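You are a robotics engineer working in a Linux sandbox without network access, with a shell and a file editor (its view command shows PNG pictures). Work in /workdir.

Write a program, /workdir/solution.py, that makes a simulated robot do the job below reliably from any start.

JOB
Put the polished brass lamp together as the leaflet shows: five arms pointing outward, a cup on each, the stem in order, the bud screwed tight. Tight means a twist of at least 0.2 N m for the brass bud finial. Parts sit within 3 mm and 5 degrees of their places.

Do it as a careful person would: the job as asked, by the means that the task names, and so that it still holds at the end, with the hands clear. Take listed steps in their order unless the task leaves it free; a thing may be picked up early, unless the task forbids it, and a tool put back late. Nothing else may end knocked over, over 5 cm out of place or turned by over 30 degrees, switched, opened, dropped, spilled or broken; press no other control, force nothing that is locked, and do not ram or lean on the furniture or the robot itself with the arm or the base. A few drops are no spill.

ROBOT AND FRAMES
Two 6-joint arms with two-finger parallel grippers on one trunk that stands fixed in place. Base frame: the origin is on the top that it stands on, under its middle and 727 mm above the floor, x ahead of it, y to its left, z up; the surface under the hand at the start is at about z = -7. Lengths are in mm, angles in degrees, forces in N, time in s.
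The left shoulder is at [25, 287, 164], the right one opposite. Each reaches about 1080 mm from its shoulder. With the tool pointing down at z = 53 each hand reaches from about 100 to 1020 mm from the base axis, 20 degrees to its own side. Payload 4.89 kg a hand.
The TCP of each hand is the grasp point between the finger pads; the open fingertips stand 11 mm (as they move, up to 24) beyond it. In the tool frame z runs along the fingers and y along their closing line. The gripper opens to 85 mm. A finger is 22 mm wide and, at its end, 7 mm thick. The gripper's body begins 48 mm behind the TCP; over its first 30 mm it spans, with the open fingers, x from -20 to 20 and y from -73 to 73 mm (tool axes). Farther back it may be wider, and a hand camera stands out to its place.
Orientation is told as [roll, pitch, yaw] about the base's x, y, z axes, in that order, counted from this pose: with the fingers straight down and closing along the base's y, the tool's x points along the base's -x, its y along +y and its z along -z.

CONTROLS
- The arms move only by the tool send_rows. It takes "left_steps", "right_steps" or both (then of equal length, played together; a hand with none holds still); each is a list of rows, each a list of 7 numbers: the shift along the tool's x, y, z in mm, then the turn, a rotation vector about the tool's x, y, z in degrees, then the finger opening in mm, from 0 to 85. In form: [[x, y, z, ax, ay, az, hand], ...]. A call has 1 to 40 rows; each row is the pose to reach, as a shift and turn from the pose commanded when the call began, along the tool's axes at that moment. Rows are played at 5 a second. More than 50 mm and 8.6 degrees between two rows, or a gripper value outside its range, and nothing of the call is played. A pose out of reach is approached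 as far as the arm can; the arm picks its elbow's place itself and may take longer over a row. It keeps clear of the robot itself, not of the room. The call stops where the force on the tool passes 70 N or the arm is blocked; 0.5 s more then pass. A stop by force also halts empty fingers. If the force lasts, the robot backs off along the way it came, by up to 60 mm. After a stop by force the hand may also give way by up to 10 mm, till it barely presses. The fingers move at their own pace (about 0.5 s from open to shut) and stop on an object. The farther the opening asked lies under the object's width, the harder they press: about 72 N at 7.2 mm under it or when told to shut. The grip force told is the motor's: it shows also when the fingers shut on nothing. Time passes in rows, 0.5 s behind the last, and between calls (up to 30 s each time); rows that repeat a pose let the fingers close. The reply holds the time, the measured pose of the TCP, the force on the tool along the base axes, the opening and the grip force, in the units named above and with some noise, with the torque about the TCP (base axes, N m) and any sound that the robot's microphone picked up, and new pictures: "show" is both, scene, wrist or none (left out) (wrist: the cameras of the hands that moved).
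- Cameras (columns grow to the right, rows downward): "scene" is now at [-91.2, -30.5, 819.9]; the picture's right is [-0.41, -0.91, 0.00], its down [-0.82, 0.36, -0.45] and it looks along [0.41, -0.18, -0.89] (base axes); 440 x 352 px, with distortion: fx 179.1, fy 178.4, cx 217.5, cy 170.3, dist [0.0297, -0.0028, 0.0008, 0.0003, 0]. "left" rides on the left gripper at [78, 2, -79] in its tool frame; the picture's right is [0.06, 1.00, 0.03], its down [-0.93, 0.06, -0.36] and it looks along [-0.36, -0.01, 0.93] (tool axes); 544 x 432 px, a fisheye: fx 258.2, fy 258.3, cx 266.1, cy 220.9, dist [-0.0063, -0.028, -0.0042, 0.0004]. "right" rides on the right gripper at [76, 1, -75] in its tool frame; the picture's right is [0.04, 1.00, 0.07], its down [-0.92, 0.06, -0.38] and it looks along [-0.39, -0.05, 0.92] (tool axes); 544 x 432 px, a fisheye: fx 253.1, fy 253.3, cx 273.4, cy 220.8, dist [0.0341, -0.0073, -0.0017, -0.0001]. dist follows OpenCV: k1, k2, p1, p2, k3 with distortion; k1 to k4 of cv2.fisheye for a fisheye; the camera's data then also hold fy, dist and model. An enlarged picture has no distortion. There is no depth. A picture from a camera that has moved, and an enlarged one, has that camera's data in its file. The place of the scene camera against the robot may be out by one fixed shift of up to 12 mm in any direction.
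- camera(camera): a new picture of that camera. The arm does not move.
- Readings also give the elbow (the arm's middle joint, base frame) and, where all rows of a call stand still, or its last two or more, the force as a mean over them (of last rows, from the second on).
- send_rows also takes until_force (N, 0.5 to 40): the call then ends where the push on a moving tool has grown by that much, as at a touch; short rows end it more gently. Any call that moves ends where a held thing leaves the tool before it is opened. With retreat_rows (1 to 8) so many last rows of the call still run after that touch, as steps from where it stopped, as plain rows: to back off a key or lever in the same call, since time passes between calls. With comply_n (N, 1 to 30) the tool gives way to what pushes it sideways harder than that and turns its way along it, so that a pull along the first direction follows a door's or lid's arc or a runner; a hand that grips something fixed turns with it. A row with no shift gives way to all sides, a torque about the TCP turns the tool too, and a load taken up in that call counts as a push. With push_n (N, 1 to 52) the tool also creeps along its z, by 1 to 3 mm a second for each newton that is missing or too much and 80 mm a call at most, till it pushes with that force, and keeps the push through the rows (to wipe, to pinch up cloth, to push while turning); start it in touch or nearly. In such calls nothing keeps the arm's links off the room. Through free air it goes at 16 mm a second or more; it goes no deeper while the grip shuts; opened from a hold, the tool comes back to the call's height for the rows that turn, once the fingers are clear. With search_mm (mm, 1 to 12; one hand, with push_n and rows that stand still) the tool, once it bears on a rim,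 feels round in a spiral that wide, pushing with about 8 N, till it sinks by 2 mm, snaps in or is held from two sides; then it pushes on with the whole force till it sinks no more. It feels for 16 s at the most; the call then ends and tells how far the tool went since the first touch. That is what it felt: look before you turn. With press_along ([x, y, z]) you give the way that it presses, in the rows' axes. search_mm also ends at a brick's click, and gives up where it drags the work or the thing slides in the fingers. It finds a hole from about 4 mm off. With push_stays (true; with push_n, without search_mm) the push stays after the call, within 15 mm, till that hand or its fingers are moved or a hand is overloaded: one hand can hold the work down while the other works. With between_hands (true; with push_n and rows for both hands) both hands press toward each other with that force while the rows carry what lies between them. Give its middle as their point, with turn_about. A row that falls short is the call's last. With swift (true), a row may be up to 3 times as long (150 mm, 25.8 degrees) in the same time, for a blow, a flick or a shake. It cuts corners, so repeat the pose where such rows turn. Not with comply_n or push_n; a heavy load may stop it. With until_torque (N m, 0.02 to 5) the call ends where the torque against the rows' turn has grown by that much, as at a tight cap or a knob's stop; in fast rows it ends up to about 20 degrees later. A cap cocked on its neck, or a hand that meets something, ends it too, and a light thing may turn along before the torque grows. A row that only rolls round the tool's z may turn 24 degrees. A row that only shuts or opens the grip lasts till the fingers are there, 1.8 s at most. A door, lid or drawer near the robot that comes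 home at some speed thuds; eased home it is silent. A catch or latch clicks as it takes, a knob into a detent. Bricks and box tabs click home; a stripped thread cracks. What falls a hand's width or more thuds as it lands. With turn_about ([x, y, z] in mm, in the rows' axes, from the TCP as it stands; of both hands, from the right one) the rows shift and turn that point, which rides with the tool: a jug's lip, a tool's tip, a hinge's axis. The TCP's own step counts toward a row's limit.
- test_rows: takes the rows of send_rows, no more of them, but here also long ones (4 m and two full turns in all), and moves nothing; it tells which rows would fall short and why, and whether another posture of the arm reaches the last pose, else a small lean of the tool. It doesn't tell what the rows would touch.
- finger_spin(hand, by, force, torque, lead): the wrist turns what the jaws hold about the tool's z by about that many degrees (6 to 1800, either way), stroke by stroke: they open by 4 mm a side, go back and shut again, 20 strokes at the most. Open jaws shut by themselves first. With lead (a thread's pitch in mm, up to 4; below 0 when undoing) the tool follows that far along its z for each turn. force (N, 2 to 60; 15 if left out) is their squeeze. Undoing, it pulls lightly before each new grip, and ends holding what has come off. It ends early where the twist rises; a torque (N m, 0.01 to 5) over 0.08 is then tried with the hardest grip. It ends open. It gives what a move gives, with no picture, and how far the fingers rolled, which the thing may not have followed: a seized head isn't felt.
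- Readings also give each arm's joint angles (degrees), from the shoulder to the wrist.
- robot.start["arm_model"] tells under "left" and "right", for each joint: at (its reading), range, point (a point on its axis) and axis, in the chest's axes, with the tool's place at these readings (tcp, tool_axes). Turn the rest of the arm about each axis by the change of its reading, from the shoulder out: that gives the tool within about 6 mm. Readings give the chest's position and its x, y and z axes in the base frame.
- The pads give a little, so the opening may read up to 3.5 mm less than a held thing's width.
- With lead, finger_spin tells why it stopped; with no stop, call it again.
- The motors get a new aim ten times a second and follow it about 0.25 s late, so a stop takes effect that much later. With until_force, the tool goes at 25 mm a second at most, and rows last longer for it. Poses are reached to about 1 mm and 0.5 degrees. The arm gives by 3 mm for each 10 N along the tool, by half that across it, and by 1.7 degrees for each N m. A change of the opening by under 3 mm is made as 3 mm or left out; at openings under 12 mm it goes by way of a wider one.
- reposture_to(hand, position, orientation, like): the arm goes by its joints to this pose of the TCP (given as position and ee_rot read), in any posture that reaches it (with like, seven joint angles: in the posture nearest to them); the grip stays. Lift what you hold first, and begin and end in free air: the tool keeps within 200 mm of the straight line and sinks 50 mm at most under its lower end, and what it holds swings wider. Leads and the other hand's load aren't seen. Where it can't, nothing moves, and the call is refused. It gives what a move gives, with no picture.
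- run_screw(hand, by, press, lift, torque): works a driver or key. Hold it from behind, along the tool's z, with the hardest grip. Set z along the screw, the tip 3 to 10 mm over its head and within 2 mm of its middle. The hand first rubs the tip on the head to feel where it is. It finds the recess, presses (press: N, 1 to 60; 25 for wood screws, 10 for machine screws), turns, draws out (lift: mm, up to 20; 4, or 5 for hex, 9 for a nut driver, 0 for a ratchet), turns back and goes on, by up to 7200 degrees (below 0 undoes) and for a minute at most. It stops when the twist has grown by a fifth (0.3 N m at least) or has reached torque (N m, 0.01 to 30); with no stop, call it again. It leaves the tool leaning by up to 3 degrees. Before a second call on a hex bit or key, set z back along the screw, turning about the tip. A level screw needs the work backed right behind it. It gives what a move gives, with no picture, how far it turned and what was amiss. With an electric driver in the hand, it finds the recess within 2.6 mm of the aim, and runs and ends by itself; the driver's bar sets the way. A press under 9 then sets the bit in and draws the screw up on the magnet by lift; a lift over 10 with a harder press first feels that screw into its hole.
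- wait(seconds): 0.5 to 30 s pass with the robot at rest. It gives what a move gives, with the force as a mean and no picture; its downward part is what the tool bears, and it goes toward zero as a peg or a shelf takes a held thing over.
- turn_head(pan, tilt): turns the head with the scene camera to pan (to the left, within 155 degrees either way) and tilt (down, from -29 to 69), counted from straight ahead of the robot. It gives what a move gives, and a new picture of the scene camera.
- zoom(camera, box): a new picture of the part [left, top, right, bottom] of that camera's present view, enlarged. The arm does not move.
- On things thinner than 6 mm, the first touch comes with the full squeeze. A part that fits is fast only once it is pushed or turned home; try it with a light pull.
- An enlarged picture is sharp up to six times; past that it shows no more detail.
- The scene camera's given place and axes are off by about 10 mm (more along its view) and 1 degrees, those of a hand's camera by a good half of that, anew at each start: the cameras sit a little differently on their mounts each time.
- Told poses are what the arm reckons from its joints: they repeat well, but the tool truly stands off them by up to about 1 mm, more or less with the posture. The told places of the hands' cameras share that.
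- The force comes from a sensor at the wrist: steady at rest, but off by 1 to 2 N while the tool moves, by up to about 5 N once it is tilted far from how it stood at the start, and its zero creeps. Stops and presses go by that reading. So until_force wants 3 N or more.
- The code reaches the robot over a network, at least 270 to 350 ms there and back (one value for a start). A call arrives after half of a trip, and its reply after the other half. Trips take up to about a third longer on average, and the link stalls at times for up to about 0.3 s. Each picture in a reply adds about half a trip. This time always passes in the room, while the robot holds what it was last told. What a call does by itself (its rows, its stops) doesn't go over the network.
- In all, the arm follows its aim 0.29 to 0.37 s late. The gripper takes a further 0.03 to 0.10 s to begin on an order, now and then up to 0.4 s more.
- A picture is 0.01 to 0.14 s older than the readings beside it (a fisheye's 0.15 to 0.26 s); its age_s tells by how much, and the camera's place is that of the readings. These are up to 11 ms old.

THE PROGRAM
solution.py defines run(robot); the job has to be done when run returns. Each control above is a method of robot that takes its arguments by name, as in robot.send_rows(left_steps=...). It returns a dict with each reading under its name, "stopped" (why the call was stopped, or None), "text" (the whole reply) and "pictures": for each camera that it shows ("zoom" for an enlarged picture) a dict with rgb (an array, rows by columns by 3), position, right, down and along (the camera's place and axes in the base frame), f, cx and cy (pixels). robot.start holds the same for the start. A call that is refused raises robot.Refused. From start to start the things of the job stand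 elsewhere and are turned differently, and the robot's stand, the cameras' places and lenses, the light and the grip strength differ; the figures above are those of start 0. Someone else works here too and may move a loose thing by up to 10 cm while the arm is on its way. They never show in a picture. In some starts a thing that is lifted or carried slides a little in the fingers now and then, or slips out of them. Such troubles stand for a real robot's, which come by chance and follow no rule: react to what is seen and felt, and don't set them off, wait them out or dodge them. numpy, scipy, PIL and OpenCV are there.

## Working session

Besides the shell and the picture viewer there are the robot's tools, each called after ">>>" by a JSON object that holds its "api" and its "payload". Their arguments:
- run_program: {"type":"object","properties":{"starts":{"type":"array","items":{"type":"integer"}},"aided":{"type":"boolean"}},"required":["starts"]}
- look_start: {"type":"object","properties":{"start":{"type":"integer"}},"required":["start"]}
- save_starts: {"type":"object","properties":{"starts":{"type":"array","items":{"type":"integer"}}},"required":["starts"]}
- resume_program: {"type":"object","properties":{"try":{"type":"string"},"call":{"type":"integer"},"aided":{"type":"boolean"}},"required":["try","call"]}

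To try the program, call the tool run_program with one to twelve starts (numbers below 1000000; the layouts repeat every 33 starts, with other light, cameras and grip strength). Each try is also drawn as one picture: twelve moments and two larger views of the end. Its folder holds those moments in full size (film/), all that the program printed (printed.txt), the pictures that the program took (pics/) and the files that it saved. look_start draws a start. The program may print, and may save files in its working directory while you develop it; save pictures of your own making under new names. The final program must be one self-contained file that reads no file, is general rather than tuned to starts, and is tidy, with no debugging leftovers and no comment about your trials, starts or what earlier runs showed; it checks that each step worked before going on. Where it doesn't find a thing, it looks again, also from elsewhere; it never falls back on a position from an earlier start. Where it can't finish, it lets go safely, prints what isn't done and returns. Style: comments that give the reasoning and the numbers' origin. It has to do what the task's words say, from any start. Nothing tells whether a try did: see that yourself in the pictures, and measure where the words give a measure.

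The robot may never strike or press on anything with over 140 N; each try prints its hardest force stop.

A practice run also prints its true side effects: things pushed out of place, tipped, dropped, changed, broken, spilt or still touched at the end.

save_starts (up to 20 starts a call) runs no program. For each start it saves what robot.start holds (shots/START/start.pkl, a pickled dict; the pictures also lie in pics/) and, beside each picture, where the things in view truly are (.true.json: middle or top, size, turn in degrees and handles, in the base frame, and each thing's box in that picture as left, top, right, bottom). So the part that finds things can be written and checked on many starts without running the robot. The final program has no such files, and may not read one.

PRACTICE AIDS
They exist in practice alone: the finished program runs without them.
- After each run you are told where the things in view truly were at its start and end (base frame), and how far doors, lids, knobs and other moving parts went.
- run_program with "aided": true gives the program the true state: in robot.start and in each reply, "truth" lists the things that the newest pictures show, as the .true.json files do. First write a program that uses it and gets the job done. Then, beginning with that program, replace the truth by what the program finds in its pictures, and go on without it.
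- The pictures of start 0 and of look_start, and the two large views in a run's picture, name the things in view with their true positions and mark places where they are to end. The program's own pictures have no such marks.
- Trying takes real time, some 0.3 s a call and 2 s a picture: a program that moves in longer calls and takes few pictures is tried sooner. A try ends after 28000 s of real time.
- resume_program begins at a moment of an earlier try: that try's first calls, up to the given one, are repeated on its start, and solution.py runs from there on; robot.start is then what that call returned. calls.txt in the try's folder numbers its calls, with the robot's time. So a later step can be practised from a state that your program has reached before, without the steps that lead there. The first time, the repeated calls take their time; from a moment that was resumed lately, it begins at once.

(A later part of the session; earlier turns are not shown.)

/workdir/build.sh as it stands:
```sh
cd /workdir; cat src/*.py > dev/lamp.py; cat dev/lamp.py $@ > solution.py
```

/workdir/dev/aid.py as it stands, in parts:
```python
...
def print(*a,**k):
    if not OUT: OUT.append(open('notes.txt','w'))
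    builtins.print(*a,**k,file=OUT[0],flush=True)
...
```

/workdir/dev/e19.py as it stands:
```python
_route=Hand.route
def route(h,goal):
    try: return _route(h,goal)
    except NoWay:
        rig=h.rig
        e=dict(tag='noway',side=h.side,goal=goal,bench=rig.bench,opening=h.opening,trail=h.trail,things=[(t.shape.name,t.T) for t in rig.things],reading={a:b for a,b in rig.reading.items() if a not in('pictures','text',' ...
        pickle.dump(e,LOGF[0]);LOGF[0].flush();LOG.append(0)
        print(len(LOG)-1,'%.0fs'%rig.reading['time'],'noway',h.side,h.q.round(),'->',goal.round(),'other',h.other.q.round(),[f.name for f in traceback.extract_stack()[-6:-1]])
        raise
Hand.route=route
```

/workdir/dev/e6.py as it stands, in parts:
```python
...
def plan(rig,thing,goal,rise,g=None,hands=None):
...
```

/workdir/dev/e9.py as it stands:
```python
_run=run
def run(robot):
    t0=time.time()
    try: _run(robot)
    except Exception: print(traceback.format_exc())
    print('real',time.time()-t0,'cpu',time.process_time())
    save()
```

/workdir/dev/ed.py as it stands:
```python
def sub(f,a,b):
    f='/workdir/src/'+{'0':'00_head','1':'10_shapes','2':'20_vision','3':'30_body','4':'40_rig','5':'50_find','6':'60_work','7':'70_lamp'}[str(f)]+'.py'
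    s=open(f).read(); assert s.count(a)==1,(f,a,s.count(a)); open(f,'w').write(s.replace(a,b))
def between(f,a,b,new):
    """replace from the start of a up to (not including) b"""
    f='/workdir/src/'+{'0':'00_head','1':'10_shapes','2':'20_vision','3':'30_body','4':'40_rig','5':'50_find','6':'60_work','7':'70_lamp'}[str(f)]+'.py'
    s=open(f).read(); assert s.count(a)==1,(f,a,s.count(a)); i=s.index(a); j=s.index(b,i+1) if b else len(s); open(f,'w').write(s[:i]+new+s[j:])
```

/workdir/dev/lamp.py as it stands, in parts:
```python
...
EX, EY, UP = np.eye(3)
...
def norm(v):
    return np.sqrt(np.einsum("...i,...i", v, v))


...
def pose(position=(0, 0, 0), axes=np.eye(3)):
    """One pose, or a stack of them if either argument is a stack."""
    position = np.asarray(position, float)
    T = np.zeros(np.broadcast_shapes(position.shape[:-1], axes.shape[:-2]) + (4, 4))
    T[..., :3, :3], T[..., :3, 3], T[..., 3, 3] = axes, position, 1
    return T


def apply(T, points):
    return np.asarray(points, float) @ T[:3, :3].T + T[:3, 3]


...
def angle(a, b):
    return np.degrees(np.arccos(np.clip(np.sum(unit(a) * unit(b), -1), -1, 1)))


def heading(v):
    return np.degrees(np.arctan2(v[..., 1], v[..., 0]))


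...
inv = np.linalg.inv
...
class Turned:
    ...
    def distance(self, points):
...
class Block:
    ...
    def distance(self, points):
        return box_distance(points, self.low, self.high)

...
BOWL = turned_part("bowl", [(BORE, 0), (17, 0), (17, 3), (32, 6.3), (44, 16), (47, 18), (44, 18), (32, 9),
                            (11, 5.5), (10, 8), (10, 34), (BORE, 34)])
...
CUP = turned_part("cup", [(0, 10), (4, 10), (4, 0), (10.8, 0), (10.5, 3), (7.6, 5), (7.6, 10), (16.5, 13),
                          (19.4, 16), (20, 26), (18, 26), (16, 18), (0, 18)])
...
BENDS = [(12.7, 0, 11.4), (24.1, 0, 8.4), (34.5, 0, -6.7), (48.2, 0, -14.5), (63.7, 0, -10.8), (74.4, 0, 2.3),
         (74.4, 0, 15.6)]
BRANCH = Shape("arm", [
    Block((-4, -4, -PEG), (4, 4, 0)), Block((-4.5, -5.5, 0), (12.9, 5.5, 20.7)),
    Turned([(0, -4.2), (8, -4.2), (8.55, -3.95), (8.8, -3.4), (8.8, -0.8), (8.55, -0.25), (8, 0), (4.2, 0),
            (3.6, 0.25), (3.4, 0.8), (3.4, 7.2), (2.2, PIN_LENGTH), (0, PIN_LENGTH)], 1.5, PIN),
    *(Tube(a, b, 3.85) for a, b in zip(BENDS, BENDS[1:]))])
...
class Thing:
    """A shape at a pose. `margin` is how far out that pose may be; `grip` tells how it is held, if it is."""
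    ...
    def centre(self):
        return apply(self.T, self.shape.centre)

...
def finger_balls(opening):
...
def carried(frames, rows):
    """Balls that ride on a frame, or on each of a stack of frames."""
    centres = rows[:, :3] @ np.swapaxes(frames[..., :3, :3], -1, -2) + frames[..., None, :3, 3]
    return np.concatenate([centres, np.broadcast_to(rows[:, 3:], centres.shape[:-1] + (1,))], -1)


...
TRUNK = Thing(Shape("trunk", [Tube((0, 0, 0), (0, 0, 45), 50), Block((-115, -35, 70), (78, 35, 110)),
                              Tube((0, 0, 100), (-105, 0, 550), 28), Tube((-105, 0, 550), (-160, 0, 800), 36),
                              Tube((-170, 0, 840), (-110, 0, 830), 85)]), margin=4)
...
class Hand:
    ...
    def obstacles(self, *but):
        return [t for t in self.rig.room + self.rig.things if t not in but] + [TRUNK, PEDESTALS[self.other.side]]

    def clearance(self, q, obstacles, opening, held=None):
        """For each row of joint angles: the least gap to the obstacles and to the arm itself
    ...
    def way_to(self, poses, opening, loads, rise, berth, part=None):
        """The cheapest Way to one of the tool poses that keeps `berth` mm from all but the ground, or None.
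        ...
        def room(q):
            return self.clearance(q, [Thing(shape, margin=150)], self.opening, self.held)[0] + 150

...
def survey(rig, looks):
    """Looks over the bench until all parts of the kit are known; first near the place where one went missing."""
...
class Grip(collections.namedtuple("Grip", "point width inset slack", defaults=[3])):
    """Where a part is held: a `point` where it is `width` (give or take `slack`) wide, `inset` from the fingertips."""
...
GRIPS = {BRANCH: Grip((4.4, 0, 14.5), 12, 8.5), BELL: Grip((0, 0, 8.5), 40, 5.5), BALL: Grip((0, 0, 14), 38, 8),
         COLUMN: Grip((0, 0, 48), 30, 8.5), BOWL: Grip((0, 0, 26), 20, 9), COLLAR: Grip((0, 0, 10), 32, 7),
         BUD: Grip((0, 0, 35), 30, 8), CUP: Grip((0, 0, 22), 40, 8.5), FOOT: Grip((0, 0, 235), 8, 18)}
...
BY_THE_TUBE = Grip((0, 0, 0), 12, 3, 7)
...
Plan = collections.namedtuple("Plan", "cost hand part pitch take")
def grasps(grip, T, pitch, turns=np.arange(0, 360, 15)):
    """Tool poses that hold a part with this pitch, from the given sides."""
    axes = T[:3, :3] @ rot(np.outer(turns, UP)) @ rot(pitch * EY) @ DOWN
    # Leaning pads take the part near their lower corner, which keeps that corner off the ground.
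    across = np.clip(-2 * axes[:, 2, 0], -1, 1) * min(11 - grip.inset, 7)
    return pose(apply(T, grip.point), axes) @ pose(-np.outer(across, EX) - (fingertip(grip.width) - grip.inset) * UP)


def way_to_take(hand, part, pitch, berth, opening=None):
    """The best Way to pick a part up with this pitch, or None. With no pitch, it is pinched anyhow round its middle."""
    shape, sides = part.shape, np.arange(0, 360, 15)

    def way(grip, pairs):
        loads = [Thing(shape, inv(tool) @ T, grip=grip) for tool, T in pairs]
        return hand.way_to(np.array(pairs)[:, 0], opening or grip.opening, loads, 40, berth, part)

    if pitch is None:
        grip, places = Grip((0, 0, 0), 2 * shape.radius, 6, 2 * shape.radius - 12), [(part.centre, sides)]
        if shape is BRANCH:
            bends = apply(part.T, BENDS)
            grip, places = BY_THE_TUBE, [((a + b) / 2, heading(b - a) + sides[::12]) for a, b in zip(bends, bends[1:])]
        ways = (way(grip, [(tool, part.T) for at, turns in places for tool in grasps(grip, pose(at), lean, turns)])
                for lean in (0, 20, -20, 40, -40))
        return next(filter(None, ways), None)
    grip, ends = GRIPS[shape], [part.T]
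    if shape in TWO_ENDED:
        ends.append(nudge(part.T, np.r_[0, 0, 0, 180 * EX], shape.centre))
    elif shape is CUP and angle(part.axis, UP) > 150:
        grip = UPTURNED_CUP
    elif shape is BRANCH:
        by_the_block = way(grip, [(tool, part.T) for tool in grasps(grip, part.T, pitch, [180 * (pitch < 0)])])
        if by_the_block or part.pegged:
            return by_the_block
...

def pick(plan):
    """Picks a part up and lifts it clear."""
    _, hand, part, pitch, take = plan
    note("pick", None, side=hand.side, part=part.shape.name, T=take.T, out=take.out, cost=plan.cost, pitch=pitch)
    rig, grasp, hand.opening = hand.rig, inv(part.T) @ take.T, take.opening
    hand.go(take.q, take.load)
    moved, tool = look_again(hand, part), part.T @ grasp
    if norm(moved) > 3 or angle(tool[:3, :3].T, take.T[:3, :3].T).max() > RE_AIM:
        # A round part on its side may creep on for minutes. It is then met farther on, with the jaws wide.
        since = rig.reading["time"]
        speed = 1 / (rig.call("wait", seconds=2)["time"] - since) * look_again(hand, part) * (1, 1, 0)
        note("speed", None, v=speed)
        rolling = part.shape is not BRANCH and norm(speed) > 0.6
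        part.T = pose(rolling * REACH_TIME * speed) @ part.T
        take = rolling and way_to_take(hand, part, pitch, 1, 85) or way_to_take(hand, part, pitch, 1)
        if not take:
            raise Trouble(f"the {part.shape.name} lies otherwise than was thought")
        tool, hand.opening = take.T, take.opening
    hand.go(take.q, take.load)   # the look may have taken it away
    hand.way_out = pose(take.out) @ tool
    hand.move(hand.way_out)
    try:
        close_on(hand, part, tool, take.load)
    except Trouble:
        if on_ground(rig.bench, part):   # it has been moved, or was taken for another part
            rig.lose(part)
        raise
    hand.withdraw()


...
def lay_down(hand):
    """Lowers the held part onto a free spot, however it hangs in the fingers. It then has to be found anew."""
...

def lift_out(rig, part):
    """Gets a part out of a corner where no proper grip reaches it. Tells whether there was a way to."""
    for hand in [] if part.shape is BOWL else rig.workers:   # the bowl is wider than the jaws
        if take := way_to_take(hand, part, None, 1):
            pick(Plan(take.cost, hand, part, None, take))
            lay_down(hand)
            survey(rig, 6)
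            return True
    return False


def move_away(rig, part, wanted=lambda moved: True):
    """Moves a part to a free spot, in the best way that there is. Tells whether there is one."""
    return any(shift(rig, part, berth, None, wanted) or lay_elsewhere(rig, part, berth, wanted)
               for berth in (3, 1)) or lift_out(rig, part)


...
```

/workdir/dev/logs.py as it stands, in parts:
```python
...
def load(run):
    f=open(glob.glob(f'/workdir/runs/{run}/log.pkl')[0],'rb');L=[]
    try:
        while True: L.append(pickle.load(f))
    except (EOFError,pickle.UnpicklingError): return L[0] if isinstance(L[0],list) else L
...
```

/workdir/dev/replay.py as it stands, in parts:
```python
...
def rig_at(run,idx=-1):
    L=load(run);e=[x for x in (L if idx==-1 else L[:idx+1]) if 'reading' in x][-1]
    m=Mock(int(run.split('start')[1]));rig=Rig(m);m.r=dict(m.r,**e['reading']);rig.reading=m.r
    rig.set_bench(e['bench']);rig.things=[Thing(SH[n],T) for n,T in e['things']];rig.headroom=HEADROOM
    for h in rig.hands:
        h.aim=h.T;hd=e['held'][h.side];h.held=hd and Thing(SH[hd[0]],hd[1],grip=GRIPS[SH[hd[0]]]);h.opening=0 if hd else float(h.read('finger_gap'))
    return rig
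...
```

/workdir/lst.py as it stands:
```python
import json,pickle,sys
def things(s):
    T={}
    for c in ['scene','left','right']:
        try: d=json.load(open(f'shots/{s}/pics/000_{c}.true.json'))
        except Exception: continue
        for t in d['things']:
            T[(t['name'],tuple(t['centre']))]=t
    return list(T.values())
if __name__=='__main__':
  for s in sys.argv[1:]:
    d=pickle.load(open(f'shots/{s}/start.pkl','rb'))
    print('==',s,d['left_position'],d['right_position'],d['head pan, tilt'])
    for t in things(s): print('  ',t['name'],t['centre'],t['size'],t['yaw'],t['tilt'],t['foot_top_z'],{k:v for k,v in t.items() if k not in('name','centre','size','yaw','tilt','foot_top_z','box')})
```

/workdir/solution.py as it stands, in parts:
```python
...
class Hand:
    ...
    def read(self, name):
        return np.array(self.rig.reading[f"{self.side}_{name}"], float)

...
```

```bash
cd /workdir; grep -n "CUP\b" src/10_shapes.py; sed -n '/^class Shape/,/^class Thing/p' src/10_shapes.py; cat runs/051_start13222/printed.txt | head -40; ls runs | grep -E "start(22|55|88|121|154|187|220|253|286|319|352|385|3322|6622|9922|13222)$"
```

```text
154:CUP = turned_part("cup", [(0, 10), (4, 10), (4, 0), (10.8, 0), (10.5, 3), (7.6, 5), (7.6, 10), (16.5, 13),
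class Shape:
    """A part: its solids, the lines on them, and a ball (centre, radius) round it."""

    def __init__(self, name, solids, outlines=()):
        self.name, self.solids, self.outlines = name, solids, list(outlines)
        self.skin = np.vstack([s.skin for s in solids])
        self.centre = (self.skin.min(0) + self.skin.max(0)) / 2
        if len(solids) == 1 and isinstance(solids[0], Turned):
            self.centre[:2] = 0
        self.height, self.radius = self.skin[:, 2].max(), norm(self.skin - self.centre).max()
        self.march = 0.7 + min(1.8 * self.radius, 110) * np.linspace(0, 1, 32) ** 1.7

    def distance(self, points):
        return np.min([s.distance(points) for s in self.solids], 0)

    @lru_cache(256)
    def edges(self, eye):
        """Points and tangents of the edges that the part itself doesn't hide."""
        eye = np.array(eye)
        rows = np.vstack([s.edges(eye) for s in self.solids + self.outlines])
        rays = rows[:, None, :3] + self.march[:, None] * unit(eye - rows[:, :3])[:, None]
        rows = rows[self.distance(rays).min(1) > -0.3]
        # Rings seen edge on fall on one line, which must count only once.
        seen_at = unit(rows[:, :3] - eye) * norm(self.centre - eye)
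        rows = rows[np.sort(np.unique((seen_at / 1.3).round(), axis=0, return_index=True)[1])]
        return rows[:, :3], rows[:, 3:]


def turned_part(name, section):
    return Shape(name, [Turned(section)])


# Sections measured on enlarged side views. Each part's origin is the middle of
# the face that it stands on in the finished lamp.
BORE = 4.6
BELL = turned_part("bell", [(BORE, 0), (20, 0), (20, 9), (15.5, 13), (10.8, 22.5), (13, 26), (BORE, 26)])
BALL = turned_part("ball", [(BORE, 0), (11, 0), (16, 4), (19, 10), (19, 18), (16, 24), (11, 28), (BORE, 28)])
COLUMN = turned_part("column", [(BORE, 0), (15, 0), (15, 8), (10, 11), (10, 22), (13, 26), (10, 30), (10, 41),
                                (15, 44), (15, 52), (BORE, 52)])
BOWL = turned_part("bowl", [(BORE, 0), (17, 0), (17, 3), (32, 6.3), (44, 16), (47, 18), (44, 18), (32, 9),
                            (11, 5.5), (10, 8), (10, 34), (BORE, 34)])
COLLAR = turned_part("collar", [(BORE, 0), (11, 0), (16, 3), (16, 13), (11, 16), (BORE, 16)])
BUD = turned_part("bud", [(0, 16), (4.2, 16), (4.2, 0), (14, 0), (14, 12.3), (7.8, 16), (8.2, 20.5), (14, 28),
                          (15, 35), (11.3, 45), (5.5, 55.5), (0, 64.3)])
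CUP = turned_part("cup", [(0, 10), (4, 10), (4, 0), (10.8, 0), (10.5, 3), (7.6, 5), (7.6, 10), (16.5, 13),
                          (19.4, 16), (20, 26), (18, 26), (16, 18), (0, 18)])

# The foot: a hub with five square sockets, and the rod with its threaded tip.
HUB_TOP, ROD_TOP, SOCKET_RING, SOCKET = 98.0, 266.6, 30.0, 8.5
MOUTHS = [Outline(apply(pose(axes=rot(72 * k * UP)) @ pose((SOCKET_RING, 0, HUB_TOP)),
                        SOCKET / 2 * np.array([(1, 1, 0), (-1, 1, 0), (-1, -1, 0), (1, -1, 0)])), 1.5)
          for k in range(5)]
FOOT = Shape("foot", [Turned(
    [(0, 0), (68, 0), (68, 5.8), (60, 9), (58, 14), (44, 20), (30, 30), (18, 42), (15, 52), (21, 58), (15, 66),
     (22, 76), (43, 76), (43, HUB_TOP), (3.9, HUB_TOP), (3.9, ROD_TOP - 0.9), (3, ROD_TOP), (0, ROD_TOP)],
    3.0)], MOUTHS)
PLAIN_FOOT = Shape("foot", FOOT.solids)
SOCKETS = Shape("sockets", [Tube(HUB_TOP * UP, ROD_TOP * UP, 3.9)], MOUTHS)   # all that shows how the foot is turned

# One of the lamp's five arms, called a branch here to tell it from the robot's:
# a square peg under a block, a bent tube, and a plate with a pin for the cup.
# Its origin is the root of the peg, and x points outward.
PEG, PIN, PIN_LENGTH = 17.0, np.array([74.4, 0, 19.6]), 8.9
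BENDS = [(12.7, 0, 11.4), (24.1, 0, 8.4), (34.5, 0, -6.7), (48.2, 0, -14.5), (63.7, 0, -10.8), (74.4, 0, 2.3),
         (74.4, 0, 15.6)]
BRANCH = Shape("arm", [
    Block((-4, -4, -PEG), (4, 4, 0)), Block((-4.5, -5.5, 0), (12.9, 5.5, 20.7)),
    Turned([(0, -4.2), (8, -4.2), (8.55, -3.95), (8.8, -3.4), (8.8, -0.8), (8.55, -0.25), (8, 0), (4.2, 0),
            (3.6, 0.25), (3.4, 0.8), (3.4, 7.2), (2.2, PIN_LENGTH), (0, PIN_LENGTH)], 1.5, PIN),
    *(Tube(a, b, 3.85) for a, b in zip(BENDS, BENDS[1:]))])


class Balls:
    """A solid made of balls, given as rows of centre and radius."""

    def __init__(self, rows):
        self.rows = rows
        self.skin = np.vstack([rows[:, :3] + rows[:, 3:], rows[:, :3] - rows[:, 3:]])

    def distance(self, points):
        batches = np.array_split(points.reshape(-1, 3), 1 + points.size // 6000)   # keeps the memory small
        gaps = [(cdist(batch, self.rows[:, :3]) - self.rows[:, 3]).min(1) for batch in batches]
        return np.concatenate(gaps).reshape(points.shape[:-1])


class Thing:
Trouble: the cup cannot be got at.
Trouble: the cup cannot be got at.
Trouble: the cup cannot be got at.
Trouble: the cup cannot be got at.
Trouble: the cup cannot be got at.
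Trouble: the cup cannot be got at.
Trouble: the cup cannot be got at.
Trouble: the cup cannot be got at.
Trouble: the cup cannot be got at.
Trouble: the cup cannot be got at.
Trouble: the cup cannot be got at.
Trouble: the cup cannot be got at.
Trouble: the cup cannot be got at.
Trouble: the cup cannot be got at.
Giving up, as it failed too often. Not put on: cup.
007_start22
021_start55
039_start352
045_start3322
046_start3322
047_start6622
051_start13222
052_start13222
mock_start22
```

```bash
cd /workdir/dev; cat > t53.py <<'E'
from replay import *
import lamp as M, time
M.note=lambda *a,**k:None
run='052_start13222'
rig=rig_at(run,60)
for h in rig.hands: h.held=None
cup=min([t for t in rig.things if t.shape is CUP],key=lambda t:norm(t.centre-(52,82,7)))
grip=Grip((0,0,0),2*CUP.radius,6,2*CUP.radius-12)
for sc in (1,0.87,0.74):
  t0=time.time()
  for lean in (0,10,-10,20,-20,30,-30,40,-40,50,-50):
    for h in rig.hands:
        T=grasps(grip,pose(cup.centre),lean,np.arange(0,360,5))
        w=h.way_to(T,sc*grip.opening,[Thing(CUP,inv(t)@cup.T,grip=grip) for t in T],40,1,cup)
        if w:
            c={t.shape.name:round(float(h.clearance(w.q,[t],w.opening)[0].min()),1) for t in h.obstacles()+[h.other.shoulder] if t.distance(cup.centre)<500 and (t is cup or t.shape is not CUP)}
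            print(sc,lean,h.side,round(w.cost),'y',w.T[:3,1].round(2),{k:v for k,v in c.items() if v<8})
  print('time',time.time()-t0)
E
OMP_NUM_THREADS=1 python3 t53.py
```

```text
1 -10 right 293 y [ 0.71 -0.71  0.  ] {'table': 1.4, 'rack': 2.7, 'foot': 5.8, 'cup': 5.8, 'trunk': 3.6}
time 2.3276751041412354
time 1.98056960105896
time 2.4101788997650146
```

```bash
cd /workdir/dev; cat > t54.py <<'E'
from replay import *
import lamp as M, time
M.note=lambda *a,**k:None
run='052_start13222'
rig=rig_at(run,60)
for h in rig.hands: h.held=None
cup=min([t for t in rig.things if t.shape is CUP],key=lambda t:norm(t.centre-(52,82,7)))
grip=Grip((0,0,0),2*CUP.radius,6,2*CUP.radius-12)
S=3;im=np.full((720,720,3),255,np.uint8)
xs=(np.arange(720)-360)/S
P=np.stack(np.meshgrid(-xs,-xs,indexing='ij'),-1)+cup.centre[:2]
for z,col in ((90,(230,220,200)),(20,(150,150,150)),(8,(60,60,60))):
  for t in rig.things+rig.room[1:2]+[TRUNK]:
    d=t.distance(np.dstack([P[::2,::2],np.full((360,360),z)]))
    m=cv2.resize((d<0).astype(np.uint8),(720,720),interpolation=0)>0
    im[m]=col if t is not cup else (0,160,220)
T=grasps(grip,pose(cup.centre),-10,[225])[0]
for b in carried(T,finger_balls(grip.opening)):
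    if b[2]-b[3]<40: cv2.circle(im,(int(360-S*(b[1]-cup.centre[1])),int(360-S*(b[0]-cup.centre[0]))),max(1,int(S*b[3])),(0,0,255),1)
cv2.imwrite('../pics/m0.png',im)
for t in rig.things: print(t.shape.name,t.centre.round())
E
OMP_NUM_THREADS=1 python3 t54.py
```

```text
foot [248. -58. 134.]
arm [109. 121.  38.]
arm [164. 132.  38.]
arm [218. 144.  38.]
arm [274. 156.  38.]
arm [329. 167.  38.]
collar [ 391. -444.    9.]
column [ 216. -229.   27.]
bowl [ 467. -330.   18.]
bell [ 188. -341.   14.]
cup [ 435. -189.   14.]
cup [53. 82.  7.]
cup [ 73. 226.  14.]
ball [287. 323.  15.]
cup [184. 250.  14.]
bud [478. -66.   7.]
cup [ 596. -430.    5.]
```

View /workdir/pics/m0.png

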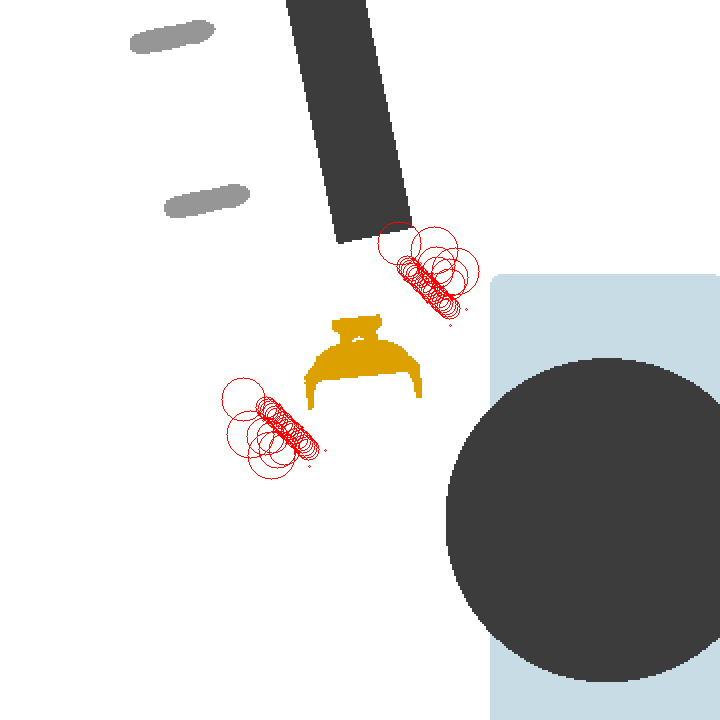

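```bash
cd /workdir/dev; cat > t53.py <<'E'
from replay import *
import lamp as M, time
M.note=lambda *a,**k:None
run='052_start13222'
rig=rig_at(run,60)
for h in rig.hands: h.held=None
cup=min([t for t in rig.things if t.shape is CUP],key=lambda t:norm(t.centre-(52,82,7)))
for inset in (6,3):
 grip=Grip((0,0,0),2*CUP.radius,inset,2*CUP.radius-12)
 for sc in (1,0.87,0.74):
  for lean in (0,10,-10,20,-20,30,-30,40,-40,50,-50):
    for h in rig.hands:
        T=grasps(grip,pose(cup.centre),lean,np.arange(0,360,5))
        w=h.way_to(T,sc*grip.opening,[Thing(CUP,inv(t)@cup.T,grip=grip) for t in T],40,1,cup)
        if w:
            c={t.shape.name:round(float(h.clearance(w.q,[t],w.opening)[0].min()),1) for t in h.obstacles()+[h.other.shoulder] if t.distance(cup.centre)<500 and (t is cup or t.shape is not CUP)}
            print(inset,sc,lean,h.side,round(w.cost),'y',w.T[:3,1].round(2),{k:v for k,v in c.items() if v<8})
E
OMP_NUM_THREADS=1 python3 t53.py; cd ..; for r in 007_start22 021_start55 039_start352 045_start3322 046_start3322 047_start6622 051_start13222; do echo $r; ls runs/$r | tr '\n' ' '; echo; head -5 runs/$r/printed.txt | cut -c1-150; done
```

```text
6 1 -10 right 293 y [ 0.71 -0.71  0.  ] {'table': 1.4, 'rack': 2.7, 'foot': 5.8, 'cup': 5.8, 'trunk': 3.6}
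3 1 -10 right 280 y [ 0.71 -0.71  0.  ] {'table': 4.4, 'rack': 3.2, 'foot': 6.3, 'cup': 5.9, 'trunk': 3.1}
3 1 30 left 310 y [-0.42  0.91  0.  ] {'rack': 1.6, 'cup': 6.4, 'trunk': 1.0}
3 1 -30 left 311 y [ 0.42 -0.91  0.  ] {'rack': 1.6, 'cup': 6.4, 'trunk': 1.0}
3 1 40 right 266 y [-0.82 -0.57  0.  ] {'table': 3.5, 'rack': 1.6, 'trunk': 3.3}
3 1 -40 right 285 y [0.82 0.57 0.  ] {'table': 3.5, 'rack': 1.6, 'trunk': 3.3}
3 1 50 right 227 y [-0.82 -0.57  0.  ] {'table': 3.1, 'rack': 3.7, 'trunk': 4.8}
3 1 -50 right 264 y [0.82 0.57 0.  ] {'table': 3.1, 'rack': 3.7, 'trunk': 4.8}
3 0.87 -10 right 274 y [ 0.71 -0.71  0.  ] {'table': 2.8, 'rack': 3.9, 'foot': 6.3, 'cup': 2.5, 'trunk': 3.4}
3 0.87 -20 right 318 y [ 0.71 -0.71  0.  ] {'table': 3.4, 'rack': 1.3, 'cup': 2.0, 'trunk': 6.7}
3 0.87 30 left 311 y [-0.42  0.91  0.  ] {'rack': 1.0, 'cup': 2.8, 'trunk': 2.0}
3 0.87 -30 left 311 y [ 0.42 -0.91  0.  ] {'rack': 1.0, 'cup': 2.8, 'trunk': 2.0}
3 0.87 40 right 215 y [-0.87 -0.5   0.  ] {'table': 2.3, 'rack': 3.6, 'cup': 6.4, 'trunk': 7.3}
3 0.87 -40 right 238 y [0.82 0.57 0.  ] {'table': 2.3, 'rack': 3.3, 'cup': 5.2, 'trunk': 5.9}
3 0.87 50 right 182 y [-0.77 -0.64  0.  ] {'table': 2.1, 'rack': 5.9, 'cup': 4.2, 'trunk': 5.6}
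3 0.87 -50 right 210 y [0.77 0.64 0.  ] {'table': 2.1, 'rack': 5.9, 'cup': 4.2, 'trunk': 5.6}
3 0.74 -10 right 337 y [ 0.71 -0.71  0.  ] {'table': 2.7, 'rack': 5.9, 'foot': 6.3, 'cup': -0.6, 'trunk': 3.5}
3 0.74 30 right 223 y [-0.91 -0.42  0.  ] {'table': 1.4, 'rack': 3.0, 'cup': 3.6}
3 0.74 -30 right 250 y [0.91 0.42 0.  ] {'table': 1.4, 'rack': 3.0, 'cup': 3.6}
3 0.74 40 right 151 y [-0.82 -0.57  0.  ] {'table': 1.2, 'rack': 6.5, 'cup': 1.4}
3 0.74 -40 right 170 y [0.82 0.57 0.  ] {'table': 1.2, 'rack': 6.5, 'cup': 1.4}
3 0.74 50 right 160 y [-0.82 -0.57  0.  ] {'table': 1.2, 'rack': 7.2, 'cup': 1.7}
3 0.74 -50 right 197 y [0.82 0.57 0.  ] {'table': 1.2, 'rack': 7.2, 'cup': 1.7}
007_start22
calls.txt film film.png log.pkl pics printed.txt solution.py 
STOP send_rows stopped in row 14 (left hand): the force on the tool passed its limit at 102 N (the readings are from after the stop); the commanded po
12.477149486541748
021_start55
calls.txt film film.png log.pkl notes.txt pics printed.txt solution.py 
039_start352
calls.txt film film.png log.pkl notes.txt pics printed.txt solution.py 
045_start3322
calls.txt film film.png log.pkl notes.txt pics printed.txt solution.py 
046_start3322
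calls.txt film film.png log.pkl notes.txt pics printed.txt solution.py 
047_start6622
calls.txt film film.png log.pkl notes.txt pics printed.txt solution.py 
051_start13222
calls.txt film film.png pics printed.txt solution.py 
Trouble: the cup cannot be got at.
Trouble: the cup cannot be got at.
Trouble: the cup cannot be got at.
Trouble: the cup cannot be got at.
Trouble: the cup cannot be got at.
```

```bash
cd /workdir/dev; python3 - <<'E'
from ed import *
between(6,'def way_to_take(','    grip, ends = GRIPS[shape], [part.T]','''def way_to_pinch(hand, part, berth, opening=None):
    """A good Way to pinch a part anyhow round its middle, or a branch by its tube, or None."""
    shape, ways = part.shape, []
    deep, places = Grip((0, 0, 0), 2 * shape.radius, 6, 2 * shape.radius - 12), [(part.centre, np.arange(0, 360, 5))]
    if shape is BRANCH:
        bends = apply(part.T, BENDS)
        deep, places = BY_THE_TUBE, [((a + b) / 2, (heading(b - a), heading(a - b))) for a, b in zip(bends, bends[1:])]
    # In a narrow gap, the jaws open less and take it with their very tips.
    for rank, grip in enumerate([deep] + 2 * [deep._replace(inset=3)]):
        for lean in (0, 20, -20, 40, -40, 10, -10, 30, -30, 50, -50):
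            tools = np.vstack([grasps(grip, pose(at), lean, turns) for at, turns in places])
            loads = [Thing(shape, inv(tool) @ part.T, grip=grip) for tool in tools]
            if way := hand.way_to(tools, (opening or grip.opening) * (1 - rank / 8), loads, 40, berth, part):
                ways.append(way._replace(cost=way.cost + 80 * rank))
                if ways[-1].cost < 250:   # good enough
                    return ways[-1]
    return min(ways, key=lambda way: way.cost, default=None)


def way_to_take(hand, part, pitch, berth, opening=None):
    """The best Way to pick a part up with this pitch, or None. With no pitch, it is pinched anyhow."""
    shape, sides = part.shape, np.arange(0, 360, 15)

    def way(grip, pairs):
        loads = [Thing(shape, inv(tool) @ T, grip=grip) for tool, T in pairs]
        return hand.way_to(np.array(pairs)[:, 0], opening or grip.opening, loads, 40, berth, part)

    if pitch is None:
        return way_to_pinch(hand, part, berth, opening)
''')
between(6,'def lift_out(','def move_away(','''def lift_out(rig, part):
    """Gets a part out of a corner where no proper grip reaches it. Tells whether there was a way to."""
    # The bowl is wider than the jaws. The second berth uses up the spare in the hand's girth.
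    for berth in [] if part.shape is BOWL else (1, -1.5):
        plans = [Plan(take.cost, hand, part, None, take)
                 for hand in rig.workers if (take := way_to_pinch(hand, part, berth))]
        if plan := min(plans, key=lambda plan: plan.cost, default=None):
            pick(plan, berth)
            lay_down(plan.hand)
            survey(rig, 6)
            return True
    return False


''')
sub(6,'''def pick(plan):
    """Picks a part up and lifts it clear."""''','''def pick(plan, berth=1):
    """Picks a part up and lifts it clear. If it has moved, the grip is planned anew with this berth."""''')
sub(6,"take = rolling and way_to_take(hand, part, pitch, 1, 85) or way_to_take(hand, part, pitch, 1)","take = rolling and way_to_take(hand, part, pitch, berth, 85) or way_to_take(hand, part, pitch, berth)")
E
cd ..; cat src/*.py > dev/lamp.py; cd dev; cat > t55.py <<'E'
from replay import *
import lamp as M, time
M.note=lambda *a,**k:None
run='052_start13222'
L=load(run);print(len(L))
for at in (60,len(L)-30):
  rig=rig_at(run,at)
  for h in rig.hands: h.held=None
  cups=[t for t in rig.things if t.shape is CUP and norm(t.centre-(52,82,7))<30]
  if not cups: cup=Thing(CUP,T0);rig.things.append(cup)
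  else: cup=cups[0]
  T0=cup.T.copy()
  rng=np.random.default_rng(1)
  for k in range(8):
    cup.T=pose(np.r_[rng.normal(size=2)*(0 if k==0 else 4),0])@T0
    out=[]
    for berth in (1,-1.5):
      for h in rig.hands:
        t0=time.time();w=way_to_pinch(h,cup,berth)
        out.append((berth,h.side[0],round(time.time()-t0,1))+((round(w.cost),round(w.opening),round(angle(w.T[:3,2],-UP))) if w else ()))
      if any(len(o)>3 for o in out): break
    print(at,cup.centre.round(),out)
E
OMP_NUM_THREADS=1 timeout 560 python3 t55.py
```

```text
296
60 [53. 82.  7.] [(1, 'l', 4.6, 391, 51, 30), (1, 'r', 6.8, 265, 51, 50)]
60 [54. 77.  7.] [(1, 'l', 4.6, 258, 59, 30), (1, 'r', 6.6, 322, 59, 10)]
60 [57. 84.  7.] [(1, 'l', 4.0), (1, 'r', 5.1, 273, 51, 50)]
60 [51. 84.  7.] [(1, 'l', 4.8, 353, 51, 30), (1, 'r', 4.4, 242, 51, 50)]
60 [55. 83.  7.] [(1, 'l', 4.5), (1, 'r', 6.1, 264, 51, 50)]
60 [53. 84.  7.] [(1, 'l', 4.7), (1, 'r', 3.9, 236, 51, 50)]
60 [50. 81.  7.] [(1, 'l', 5.1, 377, 51, 30), (1, 'r', 7.5, 257, 51, 40)]
60 [51. 84.  7.] [(1, 'l', 4.7, 358, 51, 30), (1, 'r', 4.0, 239, 51, 50)]
266 [53. 82.  7.] [(1, 'l', 3.8, 284, 59, 40), (1, 'r', 5.8, 264, 51, 50)]
266 [54. 77.  7.] [(1, 'l', 4.1, 255, 59, 40), (1, 'r', 5.8, 324, 51, 50)]
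266 [57. 84.  7.] [(1, 'l', 3.3, 377, 51, 40), (1, 'r', 4.9, 272, 51, 50)]
266 [51. 84.  7.] [(1, 'l', 4.0, 363, 51, 30), (1, 'r', 3.7, 241, 51, 50)]
266 [55. 83.  7.] [(1, 'l', 3.6, 299, 59, 40), (1, 'r', 5.6, 263, 51, 50)]
266 [53. 84.  7.] [(1, 'l', 3.6, 370, 51, 40), (1, 'r', 3.2, 236, 51, 50)]
266 [50. 81.  7.] [(1, 'l', 3.9, 372, 51, 40), (1, 'r', 6.3, 254, 51, 50)]
266 [51. 84.  7.] [(1, 'l', 4.0, 368, 51, 30), (1, 'r', 3.8, 239, 51, 50)]
```

```bash
cd /workdir; sh build.sh dev/aid.py dev/e19.py dev/e9.py; python3 -c "import ast;ast.parse(open('solution.py').read())"
```

```text
(no output)
```

>>> {"api": "run_program", "payload": {"starts": [13222,16522,16555,16588]}}

```text
start 13222: the program ran to its end; ended at 1246 s after 468 calls; force stops 0; side effects: none; picture: runs/053_start13222/film.png
truly, at the start (base frame, mm): branch lamp foot middle [247.0, -57.0, 134.0], turned -70.0 degrees; brass lamp arm middle [108.0, 121.0, 38.0], turned 102.0 degrees; brass lamp arm middle [163.0, 133.0, 38.0], turned 102.0 degrees; brass lamp arm middle [218.0, 144.0, 38.0], turned 102.0 degrees; brass lamp arm middle [273.0, 155.0, 38.0], turned 102.0 degrees; brass lamp arm middle [327.0, 167.0, 38.0], turned 102.0 degrees; small oil cup middle [73.0, 226.0, 14.0], turned -63.0 degrees; small oil cup middle [52.0, 82.0, 7.0], turned 93.0 degrees; small oil cup middle [108.0, 2.0, 14.0], turned -103.0 degrees; small oil cup middle [434.0, -190.0, 14.0], turned -11.0 degrees; small oil cup middle [184.0, 250.0, 14.0], turned 46.0 degrees; brass bell piece middle [188.0, -341.0, 14.0], turned -104.0 degrees; brass ball piece middle [287.0, 323.0, 15.0], turned -53.0 degrees; brass column middle [215.0, -230.0, 27.0], turned -14.0 degrees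; large oil bowl middle [467.0, -331.0, 18.0], turned 101.0 degrees; brass collar middle [390.0, -444.0, 9.0], turned 5.0 degrees
truly, at the end (base frame, mm): branch lamp foot middle [247.0, -57.0, 134.0], turned -70.0 degrees; brass lamp arm middle [204.0, -3.0, 102.0], turned 128.0 degrees; brass lamp arm middle [314.0, -76.0, 102.0], turned -16.0 degrees; brass lamp arm middle [251.0, -127.0, 102.0], turned -88.0 degrees; brass lamp arm middle [182.0, -81.0, 102.0], turned -160.0 degrees; brass lamp arm middle [286.0, 1.0, 102.0], turned 56.0 degrees; small oil cup middle [149.0, -94.0, 129.0], turned 106.0 degrees; small oil cup middle [182.0, 25.0, 129.0], turned -147.0 degrees; small oil cup middle [349.0, -85.0, 129.0], turned 51.0 degrees; small oil cup middle [252.0, -162.0, 129.0], turned 140.0 degrees; small oil cup middle [306.0, 30.0, 129.0], turned 172.0 degrees; brass bell piece middle [248.0, -57.0, 112.0], turned -103.0 degrees; brass ball piece middle [248.0, -57.0, 139.0], turned 71.0 degrees; brass column middle [248.0, -57.0, 179.0], turned -157.0 degrees; large oil bowl middle [248.0, -58.0, 222.0], turned 145.0 degrees; brass collar middle [247.0, -58.0, 246.0], turned 89.0 degrees

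start 16522: the program ran to its end; ended at 1330 s after 453 calls; force stops 0; side effects: none; picture: runs/053_start16522/film.png
truly, at the start (base frame, mm): branch lamp foot middle [247.0, -57.0, 134.0], turned -70.0 degrees; brass lamp arm middle [108.0, 121.0, 38.0], turned 102.0 degrees; brass lamp arm middle [163.0, 133.0, 38.0], turned 102.0 degrees; brass lamp arm middle [218.0, 144.0, 38.0], turned 102.0 degrees; brass lamp arm middle [272.0, 156.0, 38.0], turned 102.0 degrees; brass lamp arm middle [327.0, 167.0, 38.0], turned 102.0 degrees; small oil cup middle [73.0, 226.0, 14.0], turned -63.0 degrees; small oil cup middle [53.0, 87.0, 7.0], turned 94.0 degrees; small oil cup middle [108.0, 2.0, 14.0], turned -103.0 degrees; small oil cup middle [434.0, -190.0, 14.0], turned -11.0 degrees; small oil cup middle [183.0, 250.0, 14.0], turned 46.0 degrees; brass bell piece middle [188.0, -341.0, 14.0], turned -104.0 degrees; brass ball piece middle [287.0, 323.0, 15.0], turned -53.0 degrees; brass column middle [216.0, -230.0, 27.0], turned -14.0 degrees; large oil bowl middle [467.0, -331.0, 18.0], turned 101.0 degrees; brass collar middle [391.0, -444.0, 9.0], turned 5.0 degrees
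truly, at the end (base frame, mm): branch lamp foot middle [247.0, -57.0, 134.0], turned -70.0 degrees; brass lamp arm middle [204.0, -3.0, 102.0], turned 128.0 degrees; brass lamp arm middle [314.0, -76.0, 102.0], turned -16.0 degrees; brass lamp arm middle [250.0, -127.0, 102.0], turned -88.0 degrees; brass lamp arm middle [182.0, -82.0, 102.0], turned -160.0 degrees; brass lamp arm middle [286.0, 1.0, 102.0], turned 56.0 degrees; small oil cup middle [149.0, -94.0, 129.0], turned 97.0 degrees; small oil cup middle [182.0, 26.0, 129.0], turned -38.0 degrees; small oil cup middle [349.0, -85.0, 129.0], turned 44.0 degrees; small oil cup middle [252.0, -162.0, 129.0], turned 102.0 degrees; small oil cup middle [306.0, 30.0, 129.0], turned 173.0 degrees; brass bell piece middle [247.0, -58.0, 112.0], turned -99.0 degrees; brass ball piece middle [247.0, -57.0, 139.0], turned 61.0 degrees; brass column middle [247.0, -57.0, 179.0], turned -28.0 degrees; large oil bowl middle [248.0, -57.0, 221.0], turned 146.0 degrees; brass collar middle [247.0, -57.0, 246.0], turned 80.0 degrees

start 16555: the program ran to its end; ended at 1297 s after 454 calls; force stops 0; side effects: none; picture: runs/053_start16555/film.png
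truly, at the start (base frame, mm): branch lamp foot middle [247.0, -57.0, 134.0], turned -70.0 degrees; brass lamp arm middle [108.0, 121.0, 38.0], turned 102.0 degrees; brass lamp arm middle [163.0, 133.0, 38.0], turned 102.0 degrees; brass lamp arm middle [218.0, 144.0, 38.0], turned 102.0 degrees; brass lamp arm middle [273.0, 155.0, 38.0], turned 102.0 degrees; brass lamp arm middle [327.0, 167.0, 38.0], turned 102.0 degrees; small oil cup middle [73.0, 226.0, 14.0], turned -63.0 degrees; small oil cup middle [47.0, 81.0, 7.0], turned 93.0 degrees; small oil cup middle [108.0, 2.0, 14.0], turned -103.0 degrees; small oil cup middle [434.0, -190.0, 14.0], turned -11.0 degrees; small oil cup middle [184.0, 250.0, 14.0], turned 46.0 degrees; brass bell piece middle [188.0, -341.0, 14.0], turned -104.0 degrees; brass ball piece middle [287.0, 323.0, 15.0], turned -53.0 degrees; brass column middle [215.0, -230.0, 27.0], turned -14.0 degrees; large oil bowl middle [467.0, -331.0, 18.0], turned 101.0 degrees; brass collar middle [390.0, -444.0, 9.0], turned 5.0 degrees
truly, at the end (base frame, mm): branch lamp foot middle [247.0, -58.0, 134.0], turned -70.0 degrees; brass lamp arm middle [205.0, -3.0, 102.0], turned 128.0 degrees; brass lamp arm middle [314.0, -76.0, 102.0], turned -16.0 degrees; brass lamp arm middle [250.0, -127.0, 102.0], turned -88.0 degrees; brass lamp arm middle [182.0, -82.0, 102.0], turned -160.0 degrees; brass lamp arm middle [286.0, 0.0, 102.0], turned 56.0 degrees; small oil cup middle [149.0, -94.0, 129.0], turned 97.0 degrees; small oil cup middle [182.0, 25.0, 129.0], turned -72.0 degrees; small oil cup middle [252.0, -163.0, 129.0], turned -61.0 degrees; small oil cup middle [349.0, -86.0, 129.0], turned 74.0 degrees; small oil cup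 middle [305.0, 30.0, 129.0], turned -147.0 degrees; brass bell piece middle [247.0, -58.0, 112.0], turned -119.0 degrees; brass ball piece middle [248.0, -58.0, 139.0], turned 45.0 degrees; large oil bowl middle [248.0, -58.0, 221.0], turned 146.0 degrees; brass collar middle [248.0, -58.0, 246.0], turned 30.0 degrees; brass bud finial middle [247.0, -58.0, 286.0], turned 175.0 degrees

start 16588: the program ran to its end; ended at 1490 s after 507 calls; force stops 0; side effects: none; picture: runs/053_start16588/film.png
truly, at the start (base frame, mm): branch lamp foot middle [247.0, -57.0, 134.0], turned -70.0 degrees; brass lamp arm middle [108.0, 122.0, 38.0], turned 102.0 degrees; brass lamp arm middle [163.0, 133.0, 38.0], turned 102.0 degrees; brass lamp arm middle [218.0, 144.0, 38.0], turned 102.0 degrees; brass lamp arm middle [272.0, 156.0, 38.0], turned 102.0 degrees; brass lamp arm middle [327.0, 167.0, 38.0], turned 102.0 degrees; small oil cup middle [73.0, 226.0, 14.0], turned -63.0 degrees; small oil cup middle [51.0, 81.0, 7.0], turned 93.0 degrees; small oil cup middle [108.0, 2.0, 14.0], turned -103.0 degrees; small oil cup middle [434.0, -190.0, 14.0], turned -11.0 degrees; small oil cup middle [184.0, 250.0, 14.0], turned 46.0 degrees; brass bell piece middle [188.0, -341.0, 14.0], turned -104.0 degrees; brass ball piece middle [287.0, 323.0, 15.0], turned -53.0 degrees; brass column middle [215.0, -230.0, 27.0], turned -14.0 degrees; large oil bowl middle [467.0, -331.0, 18.0], turned 101.0 degrees; brass collar middle [390.0, -444.0, 9.0], turned 5.0 degrees
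truly, at the end (base frame, mm): branch lamp foot middle [247.0, -57.0, 134.0], turned -70.0 degrees; brass lamp arm middle [203.0, -3.0, 102.0], turned 128.0 degrees; brass lamp arm middle [314.0, -76.0, 102.0], turned -16.0 degrees; brass lamp arm middle [250.0, -127.0, 102.0], turned -88.0 degrees; brass lamp arm middle [182.0, -81.0, 102.0], turned -160.0 degrees; brass lamp arm middle [285.0, 1.0, 102.0], turned 56.0 degrees; small oil cup middle [148.0, -94.0, 129.0], turned 107.0 degrees; small oil cup middle [181.0, 25.0, 129.0], turned -42.0 degrees; small oil cup middle [251.0, -162.0, 129.0], turned -75.0 degrees; small oil cup middle [305.0, 31.0, 129.0], turned -152.0 degrees; brass bell piece middle [247.0, -57.0, 112.0], turned -86.0 degrees; brass ball piece middle [247.0, -57.0, 139.0], turned 40.0 degrees; brass column middle [246.0, -57.0, 179.0], turned -156.0 degrees
```

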